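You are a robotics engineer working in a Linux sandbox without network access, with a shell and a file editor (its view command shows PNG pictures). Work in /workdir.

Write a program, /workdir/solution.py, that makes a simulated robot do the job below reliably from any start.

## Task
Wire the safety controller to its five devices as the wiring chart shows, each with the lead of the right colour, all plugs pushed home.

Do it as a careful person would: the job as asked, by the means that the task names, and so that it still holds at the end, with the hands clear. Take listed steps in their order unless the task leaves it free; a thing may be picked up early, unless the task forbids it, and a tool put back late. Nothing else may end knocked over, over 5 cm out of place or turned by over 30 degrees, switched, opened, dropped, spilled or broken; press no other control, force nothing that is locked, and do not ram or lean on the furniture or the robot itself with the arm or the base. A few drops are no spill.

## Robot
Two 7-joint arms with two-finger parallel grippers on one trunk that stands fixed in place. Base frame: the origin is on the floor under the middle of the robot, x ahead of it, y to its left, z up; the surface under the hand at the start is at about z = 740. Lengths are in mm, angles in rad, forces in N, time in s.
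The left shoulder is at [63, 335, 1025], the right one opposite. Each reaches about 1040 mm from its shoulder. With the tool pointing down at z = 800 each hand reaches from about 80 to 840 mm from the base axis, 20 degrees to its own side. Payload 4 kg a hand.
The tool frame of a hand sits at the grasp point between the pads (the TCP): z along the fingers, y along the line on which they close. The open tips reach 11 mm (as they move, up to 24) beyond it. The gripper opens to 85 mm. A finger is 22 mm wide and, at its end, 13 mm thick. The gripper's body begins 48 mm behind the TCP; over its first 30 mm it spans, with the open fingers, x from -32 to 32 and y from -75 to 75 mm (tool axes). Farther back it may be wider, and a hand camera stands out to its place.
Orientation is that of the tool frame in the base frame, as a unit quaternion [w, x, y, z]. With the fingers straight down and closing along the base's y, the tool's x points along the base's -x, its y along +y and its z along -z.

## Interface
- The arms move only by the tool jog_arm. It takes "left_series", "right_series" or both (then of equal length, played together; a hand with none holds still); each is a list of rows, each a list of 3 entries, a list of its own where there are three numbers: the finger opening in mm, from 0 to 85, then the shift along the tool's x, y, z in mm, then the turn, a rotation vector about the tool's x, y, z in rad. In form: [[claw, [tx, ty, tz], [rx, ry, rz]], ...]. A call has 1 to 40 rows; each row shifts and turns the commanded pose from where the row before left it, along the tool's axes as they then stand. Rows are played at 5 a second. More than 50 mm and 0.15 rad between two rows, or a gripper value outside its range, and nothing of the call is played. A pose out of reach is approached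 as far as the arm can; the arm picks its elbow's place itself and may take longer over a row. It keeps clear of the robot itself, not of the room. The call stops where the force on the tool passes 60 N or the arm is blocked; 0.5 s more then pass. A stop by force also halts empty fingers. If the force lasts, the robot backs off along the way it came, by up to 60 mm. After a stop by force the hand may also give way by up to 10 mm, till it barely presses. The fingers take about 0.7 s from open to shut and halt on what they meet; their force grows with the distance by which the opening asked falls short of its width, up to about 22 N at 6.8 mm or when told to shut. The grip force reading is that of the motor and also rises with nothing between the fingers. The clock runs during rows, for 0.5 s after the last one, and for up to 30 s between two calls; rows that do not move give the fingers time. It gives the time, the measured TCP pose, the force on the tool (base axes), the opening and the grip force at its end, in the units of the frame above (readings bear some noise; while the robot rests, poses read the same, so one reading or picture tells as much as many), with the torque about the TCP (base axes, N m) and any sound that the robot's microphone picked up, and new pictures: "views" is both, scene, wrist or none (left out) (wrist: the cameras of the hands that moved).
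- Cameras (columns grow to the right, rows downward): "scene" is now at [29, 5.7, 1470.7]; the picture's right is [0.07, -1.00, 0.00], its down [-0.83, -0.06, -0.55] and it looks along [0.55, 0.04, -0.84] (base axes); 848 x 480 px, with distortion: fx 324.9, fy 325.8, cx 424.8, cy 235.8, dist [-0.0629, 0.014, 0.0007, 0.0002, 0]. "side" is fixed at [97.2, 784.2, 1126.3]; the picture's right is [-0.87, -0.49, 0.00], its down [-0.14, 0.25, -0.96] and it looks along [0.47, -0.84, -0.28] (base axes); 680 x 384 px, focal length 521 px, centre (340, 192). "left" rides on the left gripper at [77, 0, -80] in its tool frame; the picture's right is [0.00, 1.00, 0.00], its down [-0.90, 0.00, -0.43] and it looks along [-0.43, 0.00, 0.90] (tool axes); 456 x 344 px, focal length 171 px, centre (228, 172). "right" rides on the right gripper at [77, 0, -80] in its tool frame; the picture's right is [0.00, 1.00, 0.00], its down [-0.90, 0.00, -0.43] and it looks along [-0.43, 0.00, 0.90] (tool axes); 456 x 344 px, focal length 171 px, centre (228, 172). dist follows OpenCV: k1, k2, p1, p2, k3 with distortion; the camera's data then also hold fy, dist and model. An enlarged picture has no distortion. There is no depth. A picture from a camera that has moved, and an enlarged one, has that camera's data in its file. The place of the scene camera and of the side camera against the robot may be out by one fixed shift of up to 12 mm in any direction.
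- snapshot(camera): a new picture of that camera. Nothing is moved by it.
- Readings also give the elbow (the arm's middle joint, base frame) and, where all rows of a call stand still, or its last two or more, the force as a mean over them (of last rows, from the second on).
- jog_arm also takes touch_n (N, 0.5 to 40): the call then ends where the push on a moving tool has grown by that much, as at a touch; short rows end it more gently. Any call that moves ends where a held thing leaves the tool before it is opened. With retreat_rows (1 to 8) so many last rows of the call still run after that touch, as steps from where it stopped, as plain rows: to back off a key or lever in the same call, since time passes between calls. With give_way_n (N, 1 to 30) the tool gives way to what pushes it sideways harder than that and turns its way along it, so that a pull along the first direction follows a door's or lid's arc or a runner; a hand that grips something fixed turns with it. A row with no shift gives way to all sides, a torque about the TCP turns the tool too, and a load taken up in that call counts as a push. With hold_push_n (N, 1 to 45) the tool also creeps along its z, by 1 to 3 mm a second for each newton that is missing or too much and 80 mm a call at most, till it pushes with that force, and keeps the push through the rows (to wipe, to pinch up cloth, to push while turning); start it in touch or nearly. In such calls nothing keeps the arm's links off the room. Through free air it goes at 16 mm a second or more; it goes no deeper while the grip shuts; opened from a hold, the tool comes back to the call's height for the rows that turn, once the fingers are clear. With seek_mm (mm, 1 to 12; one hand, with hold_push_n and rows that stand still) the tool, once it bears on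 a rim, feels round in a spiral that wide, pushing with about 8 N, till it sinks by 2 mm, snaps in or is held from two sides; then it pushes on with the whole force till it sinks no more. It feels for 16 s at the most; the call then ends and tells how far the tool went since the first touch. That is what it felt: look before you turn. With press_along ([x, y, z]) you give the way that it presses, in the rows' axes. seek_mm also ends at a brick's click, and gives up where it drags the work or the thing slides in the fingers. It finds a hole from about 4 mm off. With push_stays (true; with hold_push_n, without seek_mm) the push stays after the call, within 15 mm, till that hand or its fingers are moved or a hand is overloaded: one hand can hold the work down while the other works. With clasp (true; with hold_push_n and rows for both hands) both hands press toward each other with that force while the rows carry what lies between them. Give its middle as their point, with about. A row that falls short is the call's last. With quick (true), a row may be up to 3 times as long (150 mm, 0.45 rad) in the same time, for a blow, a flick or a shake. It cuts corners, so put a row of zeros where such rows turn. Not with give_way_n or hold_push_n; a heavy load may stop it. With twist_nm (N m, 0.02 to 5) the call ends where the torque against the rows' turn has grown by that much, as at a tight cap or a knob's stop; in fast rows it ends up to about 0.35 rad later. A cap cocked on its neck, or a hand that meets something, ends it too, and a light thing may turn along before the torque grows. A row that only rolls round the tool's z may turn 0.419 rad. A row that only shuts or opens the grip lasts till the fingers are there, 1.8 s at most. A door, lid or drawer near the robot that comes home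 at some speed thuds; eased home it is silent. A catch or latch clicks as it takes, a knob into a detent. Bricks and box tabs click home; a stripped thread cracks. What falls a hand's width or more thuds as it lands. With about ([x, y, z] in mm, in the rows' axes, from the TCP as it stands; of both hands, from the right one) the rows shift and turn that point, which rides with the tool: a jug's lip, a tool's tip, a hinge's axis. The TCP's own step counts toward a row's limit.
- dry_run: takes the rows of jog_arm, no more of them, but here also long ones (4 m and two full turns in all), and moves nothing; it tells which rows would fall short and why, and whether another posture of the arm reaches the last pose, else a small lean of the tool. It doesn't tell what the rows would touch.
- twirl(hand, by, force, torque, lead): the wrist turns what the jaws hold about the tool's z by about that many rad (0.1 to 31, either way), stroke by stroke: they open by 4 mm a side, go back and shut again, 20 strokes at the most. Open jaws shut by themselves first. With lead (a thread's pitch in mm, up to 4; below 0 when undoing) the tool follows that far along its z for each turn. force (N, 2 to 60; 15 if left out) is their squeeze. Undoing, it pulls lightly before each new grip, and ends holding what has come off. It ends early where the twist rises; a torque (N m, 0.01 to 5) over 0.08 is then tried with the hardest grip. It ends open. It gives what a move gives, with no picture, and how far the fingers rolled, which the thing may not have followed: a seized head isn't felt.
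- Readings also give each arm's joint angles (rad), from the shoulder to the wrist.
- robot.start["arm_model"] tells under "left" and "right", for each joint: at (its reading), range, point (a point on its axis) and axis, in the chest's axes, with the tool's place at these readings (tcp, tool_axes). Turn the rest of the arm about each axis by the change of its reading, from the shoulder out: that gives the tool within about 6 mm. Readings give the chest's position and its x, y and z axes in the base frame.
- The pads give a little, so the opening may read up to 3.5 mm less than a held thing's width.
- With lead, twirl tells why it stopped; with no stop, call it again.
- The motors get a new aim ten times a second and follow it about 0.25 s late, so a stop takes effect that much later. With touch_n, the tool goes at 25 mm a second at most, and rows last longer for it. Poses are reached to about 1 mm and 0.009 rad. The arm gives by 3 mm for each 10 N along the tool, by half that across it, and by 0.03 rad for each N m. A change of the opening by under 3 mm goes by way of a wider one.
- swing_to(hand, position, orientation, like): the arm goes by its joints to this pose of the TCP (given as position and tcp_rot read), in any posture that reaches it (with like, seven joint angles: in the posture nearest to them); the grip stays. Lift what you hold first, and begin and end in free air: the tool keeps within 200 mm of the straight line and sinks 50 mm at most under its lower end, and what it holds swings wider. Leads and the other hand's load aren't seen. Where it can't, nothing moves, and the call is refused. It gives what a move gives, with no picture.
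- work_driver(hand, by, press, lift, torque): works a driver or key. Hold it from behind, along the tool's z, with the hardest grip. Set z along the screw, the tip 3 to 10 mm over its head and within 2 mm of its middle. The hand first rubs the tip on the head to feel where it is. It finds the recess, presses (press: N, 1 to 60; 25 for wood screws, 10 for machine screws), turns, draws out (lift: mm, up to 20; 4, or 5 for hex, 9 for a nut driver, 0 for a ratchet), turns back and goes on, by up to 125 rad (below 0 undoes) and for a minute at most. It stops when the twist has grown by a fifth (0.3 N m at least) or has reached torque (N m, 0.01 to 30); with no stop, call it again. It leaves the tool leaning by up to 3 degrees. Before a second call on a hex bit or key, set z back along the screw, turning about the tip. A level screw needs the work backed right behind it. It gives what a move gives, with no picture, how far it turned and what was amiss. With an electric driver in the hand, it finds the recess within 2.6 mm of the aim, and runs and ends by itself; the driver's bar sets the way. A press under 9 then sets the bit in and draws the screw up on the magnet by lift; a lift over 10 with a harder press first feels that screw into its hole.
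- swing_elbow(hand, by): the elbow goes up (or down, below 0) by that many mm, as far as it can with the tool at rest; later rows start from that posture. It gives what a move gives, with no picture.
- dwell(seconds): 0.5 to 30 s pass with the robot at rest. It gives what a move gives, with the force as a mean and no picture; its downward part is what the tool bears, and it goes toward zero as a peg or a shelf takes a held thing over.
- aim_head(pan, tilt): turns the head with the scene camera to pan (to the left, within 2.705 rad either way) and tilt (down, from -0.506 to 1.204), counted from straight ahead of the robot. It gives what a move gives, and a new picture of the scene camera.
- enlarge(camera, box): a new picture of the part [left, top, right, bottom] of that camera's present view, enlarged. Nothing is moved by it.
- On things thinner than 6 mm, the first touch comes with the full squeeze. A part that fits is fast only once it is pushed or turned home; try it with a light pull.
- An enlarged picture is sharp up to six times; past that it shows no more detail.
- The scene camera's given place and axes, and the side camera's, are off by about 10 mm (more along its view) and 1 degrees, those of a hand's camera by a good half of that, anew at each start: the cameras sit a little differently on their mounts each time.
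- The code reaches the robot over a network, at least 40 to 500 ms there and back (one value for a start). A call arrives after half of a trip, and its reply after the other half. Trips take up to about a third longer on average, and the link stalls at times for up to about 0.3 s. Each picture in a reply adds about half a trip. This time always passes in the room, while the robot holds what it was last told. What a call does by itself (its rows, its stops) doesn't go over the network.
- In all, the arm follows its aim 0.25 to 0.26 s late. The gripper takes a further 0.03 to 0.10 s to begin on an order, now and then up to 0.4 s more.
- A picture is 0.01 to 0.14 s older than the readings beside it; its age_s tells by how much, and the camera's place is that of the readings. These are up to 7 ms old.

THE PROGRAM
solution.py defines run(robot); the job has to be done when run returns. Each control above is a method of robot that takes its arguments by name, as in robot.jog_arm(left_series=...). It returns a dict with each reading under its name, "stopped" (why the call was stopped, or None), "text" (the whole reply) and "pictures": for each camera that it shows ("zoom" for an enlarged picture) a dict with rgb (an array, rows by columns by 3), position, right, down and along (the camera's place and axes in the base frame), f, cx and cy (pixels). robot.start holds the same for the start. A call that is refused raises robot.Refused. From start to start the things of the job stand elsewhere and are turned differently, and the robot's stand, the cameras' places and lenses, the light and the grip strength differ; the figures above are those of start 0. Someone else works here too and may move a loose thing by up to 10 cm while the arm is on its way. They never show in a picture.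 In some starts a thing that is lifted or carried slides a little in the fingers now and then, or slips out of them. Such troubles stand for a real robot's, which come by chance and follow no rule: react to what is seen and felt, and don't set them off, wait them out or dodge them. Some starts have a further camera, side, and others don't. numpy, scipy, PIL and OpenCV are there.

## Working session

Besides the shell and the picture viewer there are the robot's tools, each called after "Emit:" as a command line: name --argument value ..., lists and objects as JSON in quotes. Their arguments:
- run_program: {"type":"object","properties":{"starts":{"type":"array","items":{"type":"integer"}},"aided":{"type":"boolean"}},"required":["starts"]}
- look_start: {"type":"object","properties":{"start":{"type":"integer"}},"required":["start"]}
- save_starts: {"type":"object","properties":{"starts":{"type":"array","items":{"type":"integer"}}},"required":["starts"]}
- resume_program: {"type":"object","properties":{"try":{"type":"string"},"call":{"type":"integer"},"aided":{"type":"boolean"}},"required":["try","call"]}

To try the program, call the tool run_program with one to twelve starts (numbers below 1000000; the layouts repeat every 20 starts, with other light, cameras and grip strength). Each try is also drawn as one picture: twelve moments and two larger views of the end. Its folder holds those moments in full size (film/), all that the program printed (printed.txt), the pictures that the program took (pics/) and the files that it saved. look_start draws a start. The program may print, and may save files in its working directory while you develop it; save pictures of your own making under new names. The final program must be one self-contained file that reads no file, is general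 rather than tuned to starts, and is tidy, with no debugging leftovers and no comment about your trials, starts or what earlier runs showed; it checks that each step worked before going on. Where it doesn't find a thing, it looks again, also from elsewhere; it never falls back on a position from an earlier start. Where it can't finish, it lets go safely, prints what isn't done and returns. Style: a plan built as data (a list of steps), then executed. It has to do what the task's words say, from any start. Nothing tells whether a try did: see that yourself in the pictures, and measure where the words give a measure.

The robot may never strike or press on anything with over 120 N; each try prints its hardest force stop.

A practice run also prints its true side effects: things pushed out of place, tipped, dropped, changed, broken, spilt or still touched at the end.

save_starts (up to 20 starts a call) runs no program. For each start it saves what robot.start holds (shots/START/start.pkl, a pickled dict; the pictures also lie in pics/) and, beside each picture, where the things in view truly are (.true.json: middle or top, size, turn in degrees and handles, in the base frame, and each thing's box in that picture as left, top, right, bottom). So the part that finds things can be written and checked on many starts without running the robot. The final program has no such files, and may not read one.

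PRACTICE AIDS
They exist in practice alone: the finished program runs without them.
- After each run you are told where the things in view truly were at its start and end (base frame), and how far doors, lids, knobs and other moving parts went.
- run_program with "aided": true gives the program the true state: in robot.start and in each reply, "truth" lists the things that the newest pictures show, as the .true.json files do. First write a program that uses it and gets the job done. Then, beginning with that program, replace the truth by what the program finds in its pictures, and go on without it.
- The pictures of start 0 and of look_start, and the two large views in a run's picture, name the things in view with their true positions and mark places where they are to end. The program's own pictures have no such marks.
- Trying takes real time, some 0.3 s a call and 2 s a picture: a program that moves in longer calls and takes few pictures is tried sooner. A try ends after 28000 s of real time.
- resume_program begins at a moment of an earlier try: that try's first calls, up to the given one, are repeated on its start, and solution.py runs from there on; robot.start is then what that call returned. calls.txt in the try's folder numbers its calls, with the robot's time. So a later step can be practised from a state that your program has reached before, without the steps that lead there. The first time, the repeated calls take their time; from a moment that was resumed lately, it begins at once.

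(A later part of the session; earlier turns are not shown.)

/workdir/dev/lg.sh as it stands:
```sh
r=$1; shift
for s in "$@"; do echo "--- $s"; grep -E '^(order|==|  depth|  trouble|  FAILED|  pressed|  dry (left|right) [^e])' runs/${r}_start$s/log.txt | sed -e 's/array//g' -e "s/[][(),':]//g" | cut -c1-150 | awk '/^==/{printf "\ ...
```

View /workdir/v/a.png

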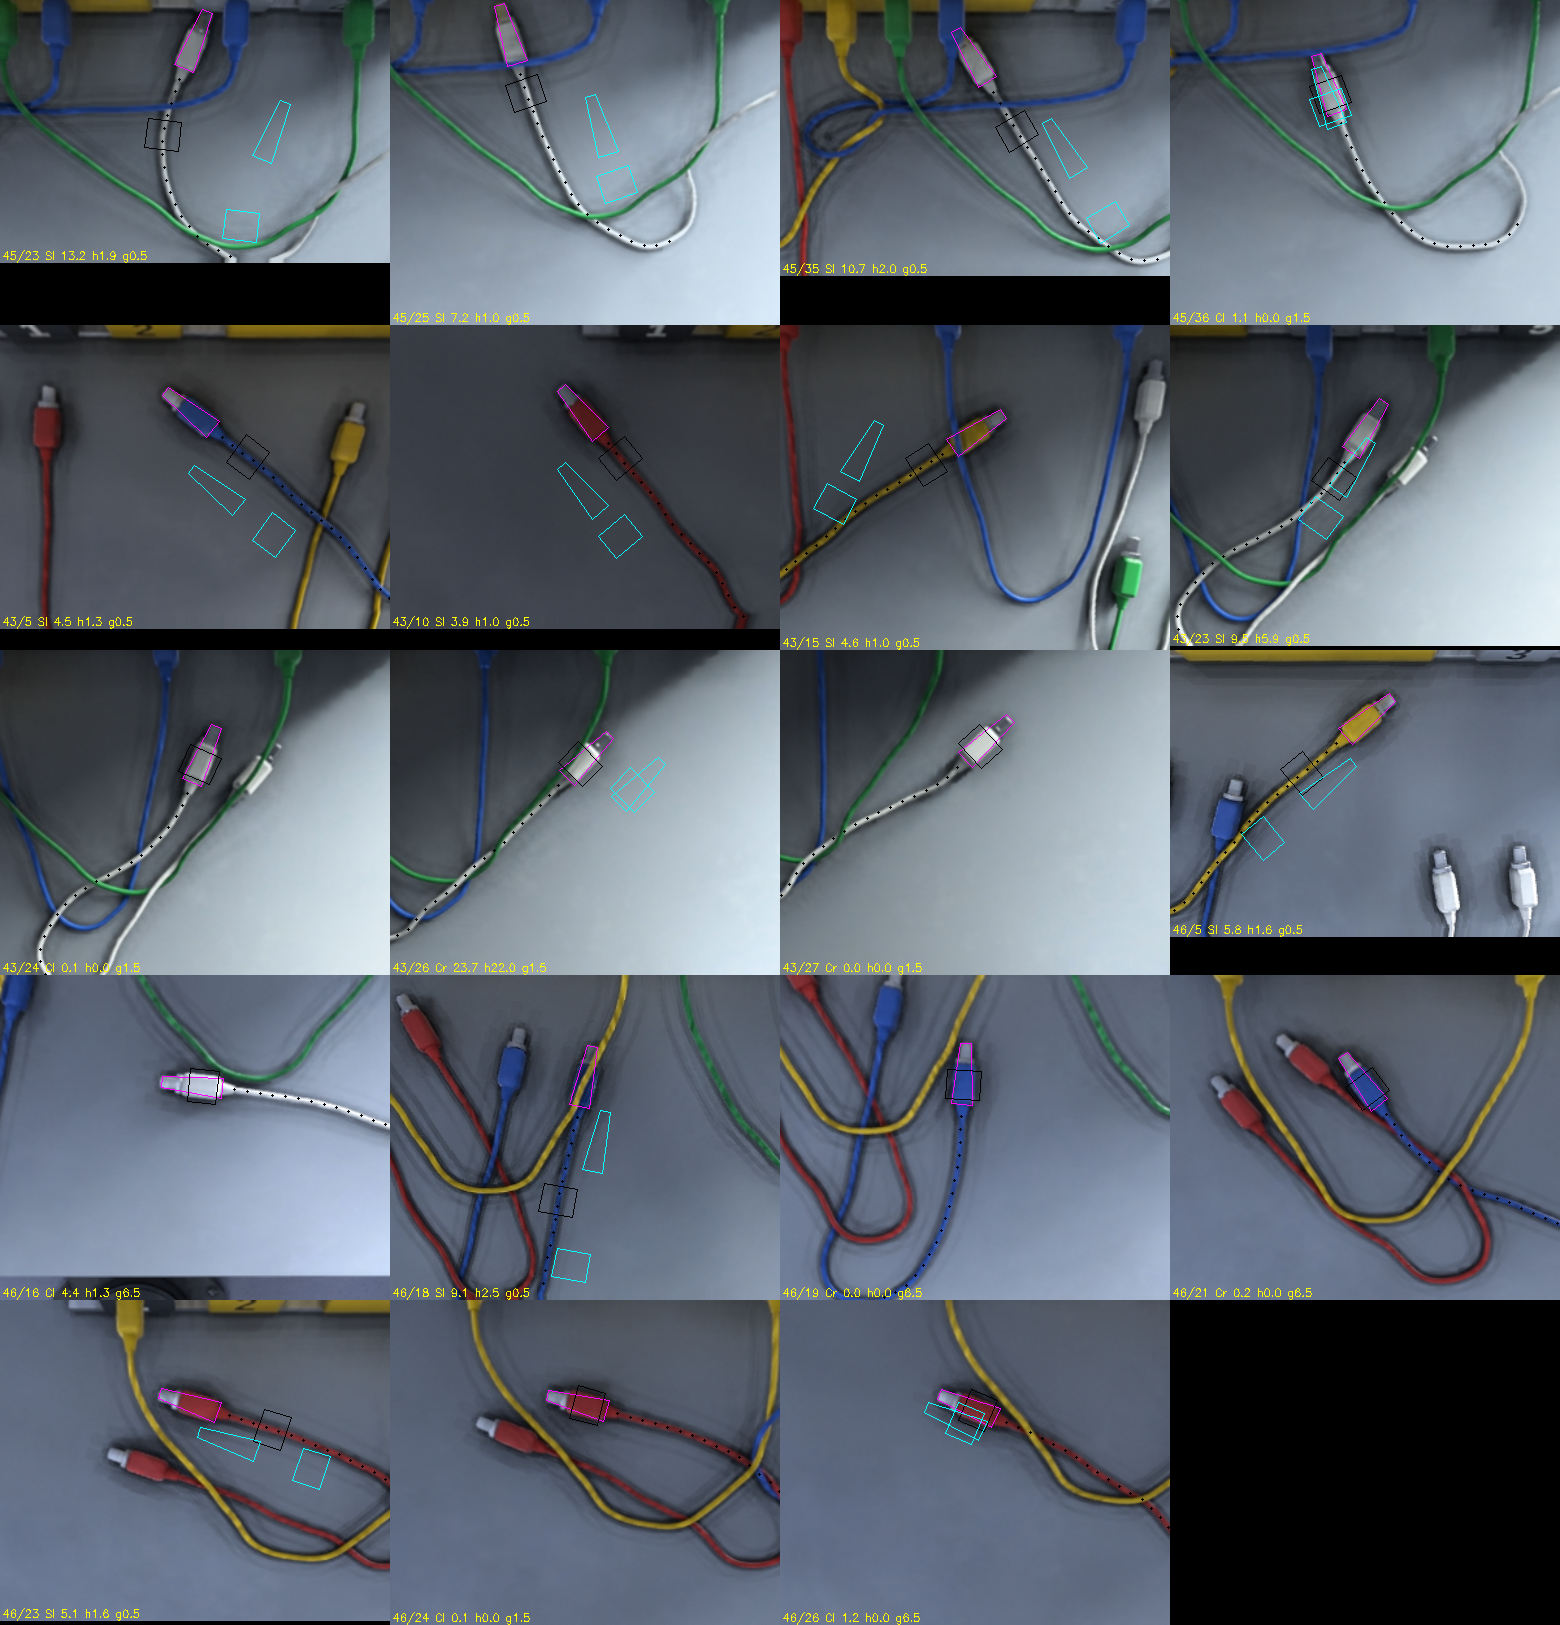

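Emit:
run_program --starts '[41,42,44,47,48,49,50,51,52,53,54,55]'

```text
start 41: the program ran to its end; ended at 895 s after 469 calls; force stops 0; side effects: yellow lead a on the floor; yellow lead b on the floor; picture: runs/015_start41/film.png
truly, at the start (base frame, mm): red lead middle [341.0, 176.0, 744.0]; red plug middle [455.0, 244.0, 748.0], turned -68.0 degrees; red plug middle [469.0, 182.0, 748.0], turned -75.0 degrees; yellow lead middle [372.0, 18.0, 743.0]; yellow plug middle [504.0, 13.0, 748.0], turned -103.0 degrees; yellow plug middle [483.0, -42.0, 748.0], turned -106.0 degrees; green lead middle [345.0, -271.0, 743.0]; green plug middle [458.0, -209.0, 748.0], turned -75.0 degrees; green plug middle [474.0, -267.0, 748.0], turned -75.0 degrees; blue lead middle [331.0, 104.0, 745.0]; blue plug middle [473.0, 122.0, 748.0], turned -89.0 degrees; blue plug middle [437.0, 79.0, 748.0], turned -80.0 degrees; white lead middle [355.0, -132.0, 743.0]; white plug middle [479.0, -92.0, 748.0], turned -85.0 degrees; white plug middle [484.0, -151.0, 748.0], turned -85.0 degrees; wiring chart middle [756.0, -10.0, 913.0], turned -90.0 degrees
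truly, at the end (base frame, mm): red lead middle [468.0, 100.0, 779.0]; red plug middle [577.0, 184.0, 790.0], turned -88.0 degrees; red plug middle [577.0, 101.0, 791.0], turned -88.0 degrees; yellow lead middle [188.0, -504.0, 18.0]; yellow plug middle [-2.0, -507.0, 8.0], turned 51.0 degrees; yellow plug middle [245.0, -396.0, 9.0], turned 11.0 degrees; green lead middle [466.0, -88.0, 771.0]; green plug middle [577.0, 30.0, 791.0], turned -90.0 degrees; green plug middle [577.0, -205.0, 791.0], turned -90.0 degrees; blue lead middle [465.0, -32.0, 766.0]; blue plug middle [577.0, -6.0, 789.0], turned -90.0 degrees; blue plug middle [577.0, -125.0, 790.0], turned -91.0 degrees; white lead middle [469.0, -166.0, 765.0]; white plug middle [576.0, -42.0, 790.0], turned -89.0 degrees; white plug middle [577.0, -285.0, 791.0], turned -90.0 degrees
yellow 3 the fingers closed to 0.0 mm
Not done: plug the yellow lead into its device
Not done: plug the yellow lead into its controller

start 42: the program ran to its end; ended at 1060 s after 414 calls; force stops 0; side effects: none; picture: runs/015_start42/film.png
truly, at the start (base frame, mm): red lead middle [421.0, 196.0, 743.0]; red plug middle [550.0, 189.0, 748.0], turned -107.0 degrees; red plug middle [533.0, 131.0, 748.0], turned -107.0 degrees; yellow lead middle [442.0, -91.0, 743.0]; yellow plug middle [557.0, -32.0, 748.0], turned -76.0 degrees; yellow plug middle [572.0, -90.0, 748.0], turned -76.0 degrees; green lead middle [464.0, -404.0, 743.0]; green plug middle [555.0, -312.0, 748.0], turned -58.0 degrees; green plug middle [587.0, -363.0, 748.0], turned -58.0 degrees; blue lead middle [456.0, 2.0, 743.0]; blue plug middle [563.0, 75.0, 748.0], turned -69.0 degrees; blue plug middle [585.0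, 19.0, 748.0], turned -69.0 degrees; white lead middle [499.0, -177.0, 743.0]; white plug middle [621.0, -131.0, 748.0], turned -83.0 degrees; white plug middle [628.0, -191.0, 748.0], turned -83.0 degrees
truly, at the end (base frame, mm): red lead middle [554.0, 97.0, 766.0]; red plug middle [677.0, 135.0, 791.0], turned -90.0 degrees; red plug middle [677.0, 52.0, 791.0], turned -90.0 degrees; yellow lead middle [561.0, 116.0, 770.0]; yellow plug middle [677.0, 215.0, 790.0], turned -90.0 degrees; yellow plug middle [677.0, 16.0, 791.0], turned -90.0 degrees; green lead middle [464.0, -193.0, 759.0]; green plug middle [677.0, -255.0, 791.0], turned -172.0 degrees; green plug middle [323.0, -139.0, 638.0], turned 98.0 degrees; blue lead middle [555.0, -116.0, 765.0]; blue plug middle [677.0, -56.0, 790.0], turned -90.0 degrees; blue plug middle [677.0, -174.0, 790.0], turned -91.0 degrees; white lead middle [574.0, -201.0, 766.0]; white plug middle [677.0, -92.0, 791.0], turned -90.0 degrees; white plug middle [677.0, -334.0, 790.0], turned -92.0 degrees
white 6 the left hand was stopped: stopped in row 6 (left 
Not done: plug the green lead into its controller

start 44: the program ran to its end; ended at 550 s after 202 calls; force stops 0; side effects: none; picture: runs/015_start44/film.png
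truly, at the start (base frame, mm): red lead middle [493.0, 304.0, 743.0]; red plug middle [610.0, 361.0, 748.0], turned -78.0 degrees; red plug middle [623.0, 302.0, 748.0], turned -78.0 degrees; yellow lead middle [466.0, -10.0, 743.0]; yellow plug middle [558.0, 81.0, 748.0], turned -59.0 degrees; yellow plug middle [589.0, 29.0, 748.0], turned -59.0 degrees; green lead middle [446.0, -224.0, 744.0]; green plug middle [571.0, -193.0, 748.0], turned -90.0 degrees; green plug middle [573.0, -252.0, 748.0], turned -89.0 degrees; blue lead middle [435.0, 149.0, 743.0]; blue plug middle [558.0, 190.0, 748.0], turned -85.0 degrees; blue plug middle [563.0, 130.0, 748.0], turned -85.0 degrees; white lead middle [491.0, -158.0, 744.0]; white plug middle [591.0, -76.0, 748.0], turned -64.0 degrees; white plug middle [617.0, -130.0, 748.0], turned -64.0 degrees; wiring chart middle [853.0, 30.0, 913.0], turned -91.0 degrees
truly, at the end (base frame, mm): red lead middle [559.0, 170.0, 764.0]; red plug middle [677.0, 235.0, 790.0], turned -90.0 degrees; red plug middle [677.0, 152.0, 790.0], turned -90.0 degrees; yellow lead middle [563.0, 203.0, 768.0]; yellow plug middle [677.0, 315.0, 790.0], turned -90.0 degrees; yellow plug middle [677.0, 116.0, 791.0], turned -90.0 degrees; green lead middle [568.0, -38.0, 764.0]; green plug middle [676.0, 80.0, 790.0], turned -90.0 degrees; green plug middle [677.0, -155.0, 790.0], turned -90.0 degrees; blue lead middle [581.0, 38.0, 770.0]; blue plug middle [677.0, 44.0, 790.0], turned -90.0 degrees; blue plug middle [677.0, -75.0, 791.0], turned -90.0 degrees; white lead middle [590.0, -115.0, 773.0]; white plug middle [677.0, 8.0, 791.0], turned 90.0 degrees; white plug middle [677.0, -235.0, 790.0], turned 90.0 degrees
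All five leads are wired and their plugs are home. 549.1

start 47: the program ran to its end; ended at 649 s after 257 calls; force stops 0; side effects: none; picture: runs/015_start47/film.png
truly, at the start (base frame, mm): red lead middle [334.0, 223.0, 743.0]; red plug middle [453.0, 277.0, 748.0], turned -79.0 degrees; red plug middle [464.0, 218.0, 748.0], turned -79.0 degrees; yellow lead middle [374.0, -50.0, 743.0]; yellow plug middle [491.0, 6.0, 748.0], turned -78.0 degrees; yellow plug middle [504.0, -53.0, 748.0], turned -78.0 degrees; green lead middle [286.0, -265.0, 743.0]; green plug middle [405.0, -207.0, 748.0], turned -78.0 degrees; green plug middle [413.0, -271.0, 748.0], turned -73.0 degrees; blue lead middle [390.0, 55.0, 743.0]; blue plug middle [507.0, 110.0, 748.0], turned -78.0 degrees; blue plug middle [520.0, 51.0, 748.0], turned -78.0 degrees; white lead middle [414.0, -257.0, 743.0]; white plug middle [507.0, -167.0, 748.0], turned -59.0 degrees; white plug middle [538.0, -219.0, 748.0], turned -60.0 degrees; wiring chart middle [756.0, 17.0, 913.0], turned -91.0 degrees
truly, at the end (base frame, mm): red lead middle [454.0, 143.0, 765.0]; red plug middle [577.0, 185.0, 791.0], turned -90.0 degrees; red plug middle [577.0, 102.0, 790.0], turned -90.0 degrees; yellow lead middle [463.0, 156.0, 769.0]; yellow plug middle [577.0, 265.0, 791.0], turned -90.0 degrees; yellow plug middle [577.0, 66.0, 791.0], turned -90.0 degrees; green lead middle [470.0, -80.0, 764.0]; green plug middle [575.0, 30.0, 790.0], turned -90.0 degrees; green plug middle [576.0, -206.0, 790.0], turned -89.0 degrees; blue lead middle [486.0, -8.0, 771.0]; blue plug middle [577.0, -6.0, 790.0], turned -90.0 degrees; blue plug middle [577.0, -125.0, 790.0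], turned -91.0 degrees; white lead middle [470.0, -162.0, 765.0]; white plug middle [577.0, -42.0, 791.0], turned -89.0 degrees; white plug middle [577.0, -285.0, 791.0], turned -90.0 degrees
white 6 the plug did not snap in
white 9 the fingers closed to 0.0 mm
All five leads are wired and their plugs are home. 604.2

start 48: the program ran to its end; ended at 725 s after 277 calls; force stops 0; side effects: none; picture: runs/015_start48/film.png
truly, at the start (base frame, mm): red lead middle [450.0, 191.0, 743.0]; red plug middle [580.0, 186.0, 748.0], turned -105.0 degrees; red plug middle [564.0, 128.0, 748.0], turned -105.0 degrees; yellow lead middle [508.0, -152.0, 743.0]; yellow plug middle [626.0, -98.0, 748.0], turned -79.0 degrees; yellow plug middle [637.0, -157.0, 748.0], turned -79.0 degrees; green lead middle [526.0, -366.0, 743.0]; green plug middle [652.0, -336.0, 748.0], turned -90.0 degrees; green plug middle [652.0, -396.0, 748.0], turned -90.0 degrees; blue lead middle [447.0, -17.0, 743.0]; blue plug middle [569.0, 28.0, 748.0], turned -83.0 degrees; blue plug middle [576.0, -31.0, 748.0], turned -83.0 degrees; white lead middle [477.0, -256.0, 743.0]; white plug middle [598.0, -209.0, 748.0], turned -83.0 degrees; white plug middle [605.0, -269.0, 748.0], turned -83.0 degrees
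truly, at the end (base frame, mm): red lead middle [560.0, 17.0, 765.0]; red plug middle [677.0, 85.0, 790.0], turned -90.0 degrees; red plug middle [677.0, 2.0, 790.0], turned -90.0 degrees; yellow lead middle [564.0, 47.0, 769.0]; yellow plug middle [677.0, 165.0, 790.0], turned -89.0 degrees; yellow plug middle [677.0, -34.0, 791.0], turned -90.0 degrees; green lead middle [575.0, -212.0, 764.0]; green plug middle [676.0, -71.0, 790.0], turned -88.0 degrees; green plug middle [677.0, -305.0, 790.0], turned -89.0 degrees; blue lead middle [578.0, -115.0, 771.0]; blue plug middle [677.0, -106.0, 791.0], turned -90.0 degrees; blue plug middle [677.0, -225.0, 790.0], turned -90.0 degrees; white lead middle [573.0, -246.0, 766.0]; white plug middle [677.0, -142.0, 791.0], turned -90.0 degrees; white plug middle [677.0, -385.0, 791.0], turned -90.0 degrees
white 9 the lead caught on something
blue 7 the fingers closed to 0.1 mm
All five leads are wired and their plugs are home. 722.7

start 49: the program ran to its end; ended at 858 s after 298 calls; force stops 0; side effects: none; picture: runs/015_start49/film.png
truly, at the start (base frame, mm): red lead middle [367.0, 216.0, 743.0]; red plug middle [490.0, 260.0, 748.0], turned -84.0 degrees; red plug middle [496.0, 200.0, 748.0], turned -84.0 degrees; yellow lead middle [414.0, -43.0, 743.0]; yellow plug middle [518.0, 33.0, 748.0], turned -67.0 degrees; yellow plug middle [541.0, -22.0, 748.0], turned -67.0 degrees; green lead middle [371.0, -299.0, 743.0]; green plug middle [486.0, -238.0, 748.0], turned -76.0 degrees; green plug middle [501.0, -296.0, 748.0], turned -76.0 degrees; blue lead middle [383.0, 133.0, 743.0]; blue plug middle [512.0, 150.0, 748.0], turned -96.0 degrees; blue plug middle [506.0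, 91.0, 748.0], turned -96.0 degrees; white lead middle [317.0, -141.0, 743.0]; white plug middle [439.0, -95.0, 748.0], turned -83.0 degrees; white plug middle [446.0, -154.0, 748.0], turned -83.0 degrees; wiring chart middle [755.0, -24.0, 913.0], turned -91.0 degrees
truly, at the end (base frame, mm): red lead middle [454.0, 144.0, 765.0]; red plug middle [577.0, 185.0, 791.0], turned -90.0 degrees; red plug middle [577.0, 102.0, 791.0], turned -90.0 degrees; yellow lead middle [469.0, 139.0, 768.0]; yellow plug middle [577.0, 265.0, 790.0], turned -88.0 degrees; yellow plug middle [577.0, 66.0, 790.0], turned -90.0 degrees; green lead middle [467.0, -89.0, 767.0]; green plug middle [577.0, 30.0, 790.0], turned -88.0 degrees; green plug middle [577.0, -204.0, 790.0], turned -91.0 degrees; blue lead middle [462.0, -36.0, 767.0]; blue plug middle [577.0, -6.0, 791.0], turned -90.0 degrees; blue plug middle [577.0, -124.0, 790.0], turned -92.0 degrees; white lead middle [471.0, -167.0, 763.0]; white plug middle [576.0, -42.0, 791.0], turned -90.0 degrees; white plug middle [577.0, -285.0, 791.0], turned -90.0 degrees
white 6 the lead caught on something
All five leads are wired and their plugs are home. 854.5

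start 50: the program ran to its end; ended at 792 s after 290 calls; force stops 0; side effects: none; picture: runs/015_start50/film.png
truly, at the start (base frame, mm): red lead middle [389.0, 357.0, 743.0]; red plug middle [513.0, 397.0, 748.0], turned -85.0 degrees; red plug middle [518.0, 337.0, 748.0], turned -85.0 degrees; yellow lead middle [415.0, 86.0, 744.0]; yellow plug middle [544.0, 103.0, 748.0], turned -95.0 degrees; yellow plug middle [537.0, 44.0, 748.0], turned -96.0 degrees; green lead middle [394.0, -164.0, 743.0]; green plug middle [522.0, -142.0, 748.0], turned -93.0 degrees; green plug middle [519.0, -202.0, 748.0], turned -93.0 degrees; blue lead middle [418.0, 163.0, 743.0]; blue plug middle [509.0, 255.0, 748.0], turned -58.0 degrees; blue plug middle [542.0, 204.0, 748.0], turned -59.0 degrees; white lead middle [333.0, 67.0, 745.0]; white plug middle [459.0, 93.0, 748.0], turned -92.0 degrees; white plug middle [458.0, 32.0, 748.0], turned -93.0 degrees; wiring chart middle [756.0, 108.0, 913.0], turned -91.0 degrees
truly, at the end (base frame, mm): red lead middle [454.0, 241.0, 767.0]; red plug middle [577.0, 285.0, 791.0], turned -90.0 degrees; red plug middle [577.0, 202.0, 790.0], turned -90.0 degrees; yellow lead middle [465.0, 248.0, 763.0]; yellow plug middle [576.0, 364.0, 790.0], turned -88.0 degrees; yellow plug middle [577.0, 166.0, 790.0], turned -89.0 degrees; green lead middle [468.0, 12.0, 764.0]; green plug middle [577.0, 130.0, 790.0], turned -90.0 degrees; green plug middle [576.0, -105.0, 790.0], turned -91.0 degrees; blue lead middle [457.0, 48.0, 766.0]; blue plug middle [577.0, 94.0, 791.0], turned -89.0 degrees; blue plug middle [576.0, -25.0, 791.0], turned -90.0 degrees; white lead middle [469.0, -61.0, 765.0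]; white plug middle [576.0, 58.0, 791.0], turned -90.0 degrees; white plug middle [577.0, -185.0, 790.0], turned -90.0 degrees
yellow 3 the lead caught on something
All five leads are wired and their plugs are home. 789.9

start 51: the program ran to its end; ended at 2360 s after 1057 calls; force stops 0; side effects: none; picture: runs/015_start51/film.png
truly, at the start (base frame, mm): red lead middle [352.0, 178.0, 743.0]; red plug middle [481.0, 175.0, 748.0], turned -105.0 degrees; red plug middle [467.0, 117.0, 748.0], turned -105.0 degrees; yellow lead middle [406.0, -8.0, 743.0]; yellow plug middle [531.0, -40.0, 748.0], turned -117.0 degrees; yellow plug middle [504.0, -93.0, 748.0], turned -117.0 degrees; green lead middle [444.0, -281.0, 743.0]; green plug middle [573.0, -263.0, 748.0], turned -95.0 degrees; green plug middle [567.0, -323.0, 748.0], turned -95.0 degrees; blue lead middle [465.0, 100.0, 743.0]; blue plug middle [594.0, 113.0, 748.0], turned -98.0 degrees; blue plug middle [586.0, 54.0, 748.0], turned -98.0 degrees; white lead middle [387.0, -188.0, 743.0]; white plug middle [509.0, -145.0, 748.0], turned -84.0 degrees; white plug middle [515.0, -205.0, 748.0], turned -84.0 degrees; wiring chart middle [806.0, -74.0, 913.0], turned -89.0 degrees
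truly, at the end (base frame, mm): red lead middle [488.0, 77.0, 758.0]; red plug middle [627.0, 52.0, 790.0], turned -90.0 degrees; red plug middle [519.0, -24.0, 751.0], turned -152.0 degrees; yellow lead middle [526.0, 82.0, 768.0]; yellow plug middle [627.0, 214.0, 790.0], turned -89.0 degrees; yellow plug middle [627.0, 16.0, 791.0], turned -136.0 degrees; green lead middle [536.0, -105.0, 773.0]; green plug middle [626.0, -20.0, 790.0], turned -89.0 degrees; green plug middle [626.0, -254.0, 790.0], turned -92.0 degrees; blue lead middle [529.0, -70.0, 772.0]; blue plug middle [624.0, -56.0, 789.0], turned -89.0 degrees; blue plug middle [626.0, -175.0, 790.0], turned -90.0 degrees; white lead middle [550.0, -192.0, 782.0]; white plug middle [627.0, -92.0, 790.0], turned -90.0 degrees; white plug middle [627.0, -335.0, 790.0], turned -91.0 degrees
white 6 the lead caught on something
red 2 the fingers closed to 1.5 mm
red 2 the lead caught on something
red 2 the fingers closed to 22.2 mm
red 2 the fingers closed to 23.0 mm
red 2 the fingers closed to 0.0 mm
red 2 the lead caught on something
red 2 the lead caught on something
red 2 the lead caught on something
red 1 the lead caught on something
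red 1 the fingers closed to 22.1 mm
red 1 the fingers closed to 22.5 mm
red 1 the fingers closed to 0.0 mm
red 1 the lead caught on something
red 1 the lead caught on something
yellow 3 the fingers closed to 0.0 mm
yellow 3 the fingers closed to 0.0 mm
yellow 3 the fingers closed to 0.0 mm
yellow 3 the fingers closed to 0.0 mm
yellow 3 the lead caught on something
yellow 3 the fingers closed to 0.0 mm
yellow 3 the fingers closed to 0.0 mm
yellow 3 the fingers closed to 0.0 mm
red 1 the lead caught on something
red 1 the fingers closed to 0.0 mm
red 1 the lead caught on something
red 1 the lead caught on something
red 1 the fingers closed to 0.0 mm
red 1 the fingers closed to 0.2 mm
red 1 the fingers closed to 0.0 mm
red 1 the lead caught on something
red 1 the lead caught on something
yellow 3 the fingers closed to 0.0 mm
yellow 3 the lead caught on something
yellow 3 the lead caught on something
yellow 3 the plug did not snap in
yellow 3 the plug did not snap in
Not done: press the blue plug home
Not done: plug the red lead into its device

start 52: the program ran to its end; ended at 905 s after 320 calls; force stops 0; side effects: none; picture: runs/015_start52/film.png
truly, at the start (base frame, mm): red lead middle [514.0, 354.0, 743.0]; red plug middle [643.0, 336.0, 748.0], turned -111.0 degrees; red plug middle [622.0, 280.0, 748.0], turned -111.0 degrees; yellow lead middle [489.0, 104.0, 745.0]; yellow plug middle [618.0, 89.0, 748.0], turned -111.0 degrees; yellow plug middle [597.0, 33.0, 748.0], turned -110.0 degrees; green lead middle [470.0, -179.0, 743.0]; green plug middle [600.0, -173.0, 748.0], turned -101.0 degrees; green plug middle [589.0, -232.0, 748.0], turned -101.0 degrees; blue lead middle [455.0, 131.0, 743.0]; blue plug middle [570.0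, 194.0, 748.0], turned -77.0 degrees; blue plug middle [583.0, 135.0, 748.0], turned -78.0 degrees; white lead middle [418.0, -43.0, 743.0]; white plug middle [522.0, 35.0, 748.0], turned -67.0 degrees; white plug middle [546.0, -20.0, 748.0], turned -66.0 degrees
truly, at the end (base frame, mm): red lead middle [554.0, 192.0, 768.0]; red plug middle [677.0, 235.0, 791.0], turned -90.0 degrees; red plug middle [677.0, 152.0, 791.0], turned -90.0 degrees; yellow lead middle [618.0, 150.0, 783.0]; yellow plug middle [677.0, 314.0, 790.0], turned -87.0 degrees; yellow plug middle [677.0, 116.0, 790.0], turned -90.0 degrees; green lead middle [571.0, -52.0, 761.0]; green plug middle [676.0, 79.0, 790.0], turned -88.0 degrees; green plug middle [677.0, -154.0, 790.0], turned -91.0 degrees; blue lead middle [604.0, 36.0, 779.0]; blue plug middle [677.0, 44.0, 791.0], turned -5.0 degrees; blue plug middle [677.0, -74.0, 791.0], turned -92.0 degrees; white lead middle [574.0, -101.0, 767.0]; white plug middle [677.0, 8.0, 790.0], turned -90.0 degrees; white plug middle [677.0, -235.0, 791.0], turned -91.0 degrees
white 9 the lead caught on something
white 9 the lead caught on something
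All five leads are wired and their plugs are home. 902.1

start 53: the program ran to its end; ended at 1012 s after 426 calls; force stops 1, the hardest at 60 N; side effects: none; picture: runs/015_start53/film.png
truly, at the start (base frame, mm): red lead middle [432.0, 269.0, 743.0]; red plug middle [560.0, 251.0, 748.0], turned -111.0 degrees; red plug middle [538.0, 195.0, 748.0], turned -111.0 degrees; yellow lead middle [477.0, 12.0, 743.0]; yellow plug middle [605.0, 19.0, 748.0], turned -96.0 degrees; yellow plug middle [598.0, -39.0, 748.0], turned -100.0 degrees; green lead middle [446.0, -240.0, 743.0]; green plug middle [576.0, -244.0, 748.0], turned -105.0 degrees; green plug middle [560.0, -302.0, 748.0], turned -105.0 degrees; blue lead middle [508.0, 71.0, 745.0]; blue plug middle [624.0, 133.0, 748.0], turned -72.0 degrees; blue plug middle [634.0, 77.0, 748.0], turned -76.0 degrees; white lead middle [513.0, -128.0, 743.0]; white plug middle [637.0, -90.0, 748.0], turned -86.0 degrees; white plug middle [641.0, -150.0, 748.0], turned -86.0 degrees
truly, at the end (base frame, mm): red lead middle [554.0, 144.0, 765.0]; red plug middle [677.0, 185.0, 790.0], turned -90.0 degrees; red plug middle [677.0, 102.0, 790.0], turned -90.0 degrees; yellow lead middle [581.0, 124.0, 774.0]; yellow plug middle [677.0, 265.0, 790.0], turned -89.0 degrees; yellow plug middle [677.0, 65.0, 790.0], turned -87.0 degrees; green lead middle [566.0, -92.0, 766.0]; green plug middle [675.0, 30.0, 790.0], turned -89.0 degrees; green plug middle [677.0, -205.0, 790.0], turned -90.0 degrees; blue lead middle [575.0, -52.0, 774.0]; blue plug middle [677.0, -6.0, 789.0], turned -90.0 degrees; blue plug middle [677.0, -125.0, 791.0], turned 132.0 degrees; white lead middle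 [578.0, -146.0, 769.0]; white plug middle [677.0, -42.0, 791.0], turned -90.0 degrees; white plug middle [677.0, -284.0, 790.0], turned -91.0 degrees
white 6 the lead caught on something
white 6 the left hand was stopped: stopped in row 3 (left 
blue 7 the fingers closed to 0.0 mm
All five leads are wired and their plugs are home. 1010.7

start 54: the program ran to its end; ended at 614 s after 242 calls; force stops 0; side effects: none; picture: runs/015_start54/film.png
truly, at the start (base frame, mm): red lead middle [390.0, 380.0, 743.0]; red plug middle [516.0, 415.0, 748.0], turned -88.0 degrees; red plug middle [518.0, 355.0, 748.0], turned -88.0 degrees; yellow lead middle [373.0, 49.0, 743.0]; yellow plug middle [486.0, 113.0, 748.0], turned -74.0 degrees; yellow plug middle [503.0, 55.0, 748.0], turned -79.0 degrees; green lead middle [416.0, -167.0, 743.0]; green plug middle [542.0, -136.0, 748.0], turned -89.0 degrees; green plug middle [543.0, -196.0, 748.0], turned -89.0 degrees; blue lead middle [370.0, 210.0, 743.0]; blue plug middle [498.0, 230.0, 748.0], turned -94.0 degrees; blue plug middle [494.0, 171.0, 748.0], turned -94.0 degrees; white lead middle [353.0, -3.0, 745.0]; white plug middle [505.0, -29.0, 748.0], turned -105.0 degrees; white plug middle [427.0, -62.0, 748.0], turned -91.0 degrees
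truly, at the end (base frame, mm): red lead middle [454.0, 246.0, 765.0]; red plug middle [577.0, 285.0, 790.0], turned -90.0 degrees; red plug middle [577.0, 202.0, 791.0], turned -90.0 degrees; yellow lead middle [461.0, 266.0, 770.0]; yellow plug middle [577.0, 365.0, 791.0], turned -90.0 degrees; yellow plug middle [577.0, 166.0, 791.0], turned -90.0 degrees; green lead middle [467.0, 12.0, 768.0]; green plug middle [577.0, 130.0, 791.0], turned -90.0 degrees; green plug middle [577.0, -105.0, 790.0], turned -90.0 degrees; blue lead middle [456.0, 33.0, 764.0]; blue plug middle [577.0, 94.0, 790.0], turned -90.0 degrees; blue plug middle [577.0, -25.0, 790.0], turned -90.0 degrees; white lead middle [469.0, -61.0, 765.0]; white plug middle [577.0, 58.0, 790.0], turned -89.0 degrees; white plug middle [577.0, -184.0, 790.0], turned -91.0 degrees
All five leads are wired and their plugs are home. 573.0

start 55: the program ran to its end; ended at 694 s after 264 calls; force stops 0; side effects: none; picture: runs/015_start55/film.png
truly, at the start (base frame, mm): red lead middle [438.0, 325.0, 743.0]; red plug middle [562.0, 365.0, 748.0], turned -85.0 degrees; red plug middle [567.0, 305.0, 748.0], turned -85.0 degrees; yellow lead middle [401.0, 68.0, 744.0]; yellow plug middle [535.0, 72.0, 748.0], turned -97.0 degrees; yellow plug middle [515.0, 19.0, 748.0], turned -99.0 degrees; green lead middle [323.0, -153.0, 742.0]; green plug middle [453.0, -149.0, 748.0], turned -102.0 degrees; green plug middle [440.0, -208.0, 748.0], turned -102.0 degrees; blue lead middle [408.0, 84.0, 744.0]; blue plug middle [490.0, 185.0, 748.0], turned -56.0 degrees; blue plug middle [526.0, 137.0, 748.0], turned -52.0 degrees; white lead middle [362.0, -25.0, 743.0];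 white plug middle [492.0, -23.0, 748.0], turned -103.0 degrees; white plug middle [479.0, -81.0, 748.0], turned -103.0 degrees; wiring chart middle [806.0, 40.0, 913.0], turned -90.0 degrees
truly, at the end (base frame, mm): red lead middle [504.0, 191.0, 767.0]; red plug middle [627.0, 235.0, 791.0], turned -90.0 degrees; red plug middle [627.0, 152.0, 791.0], turned -90.0 degrees; yellow lead middle [512.0, 215.0, 765.0]; yellow plug middle [626.0, 315.0, 790.0], turned -90.0 degrees; yellow plug middle [627.0, 117.0, 790.0], turned -91.0 degrees; green lead middle [518.0, -37.0, 766.0]; green plug middle [627.0, 80.0, 790.0], turned -90.0 degrees; green plug middle [627.0, -155.0, 790.0], turned -90.0 degrees; blue lead middle [505.0, -18.0, 766.0]; blue plug middle [627.0, 44.0, 790.0], turned -90.0 degrees; blue plug middle [627.0, -75.0, 791.0], turned -90.0 degrees; white lead middle [520.0, -115.0, 765.0]; white plug middle [627.0, 8.0, 791.0], turned -90.0 degrees; white plug middle [627.0, -235.0, 791.0], turned -90.0 degrees
blue 5 the fingers closed to 0.1 mm
All five leads are wired and their plugs are home. 692.4
```

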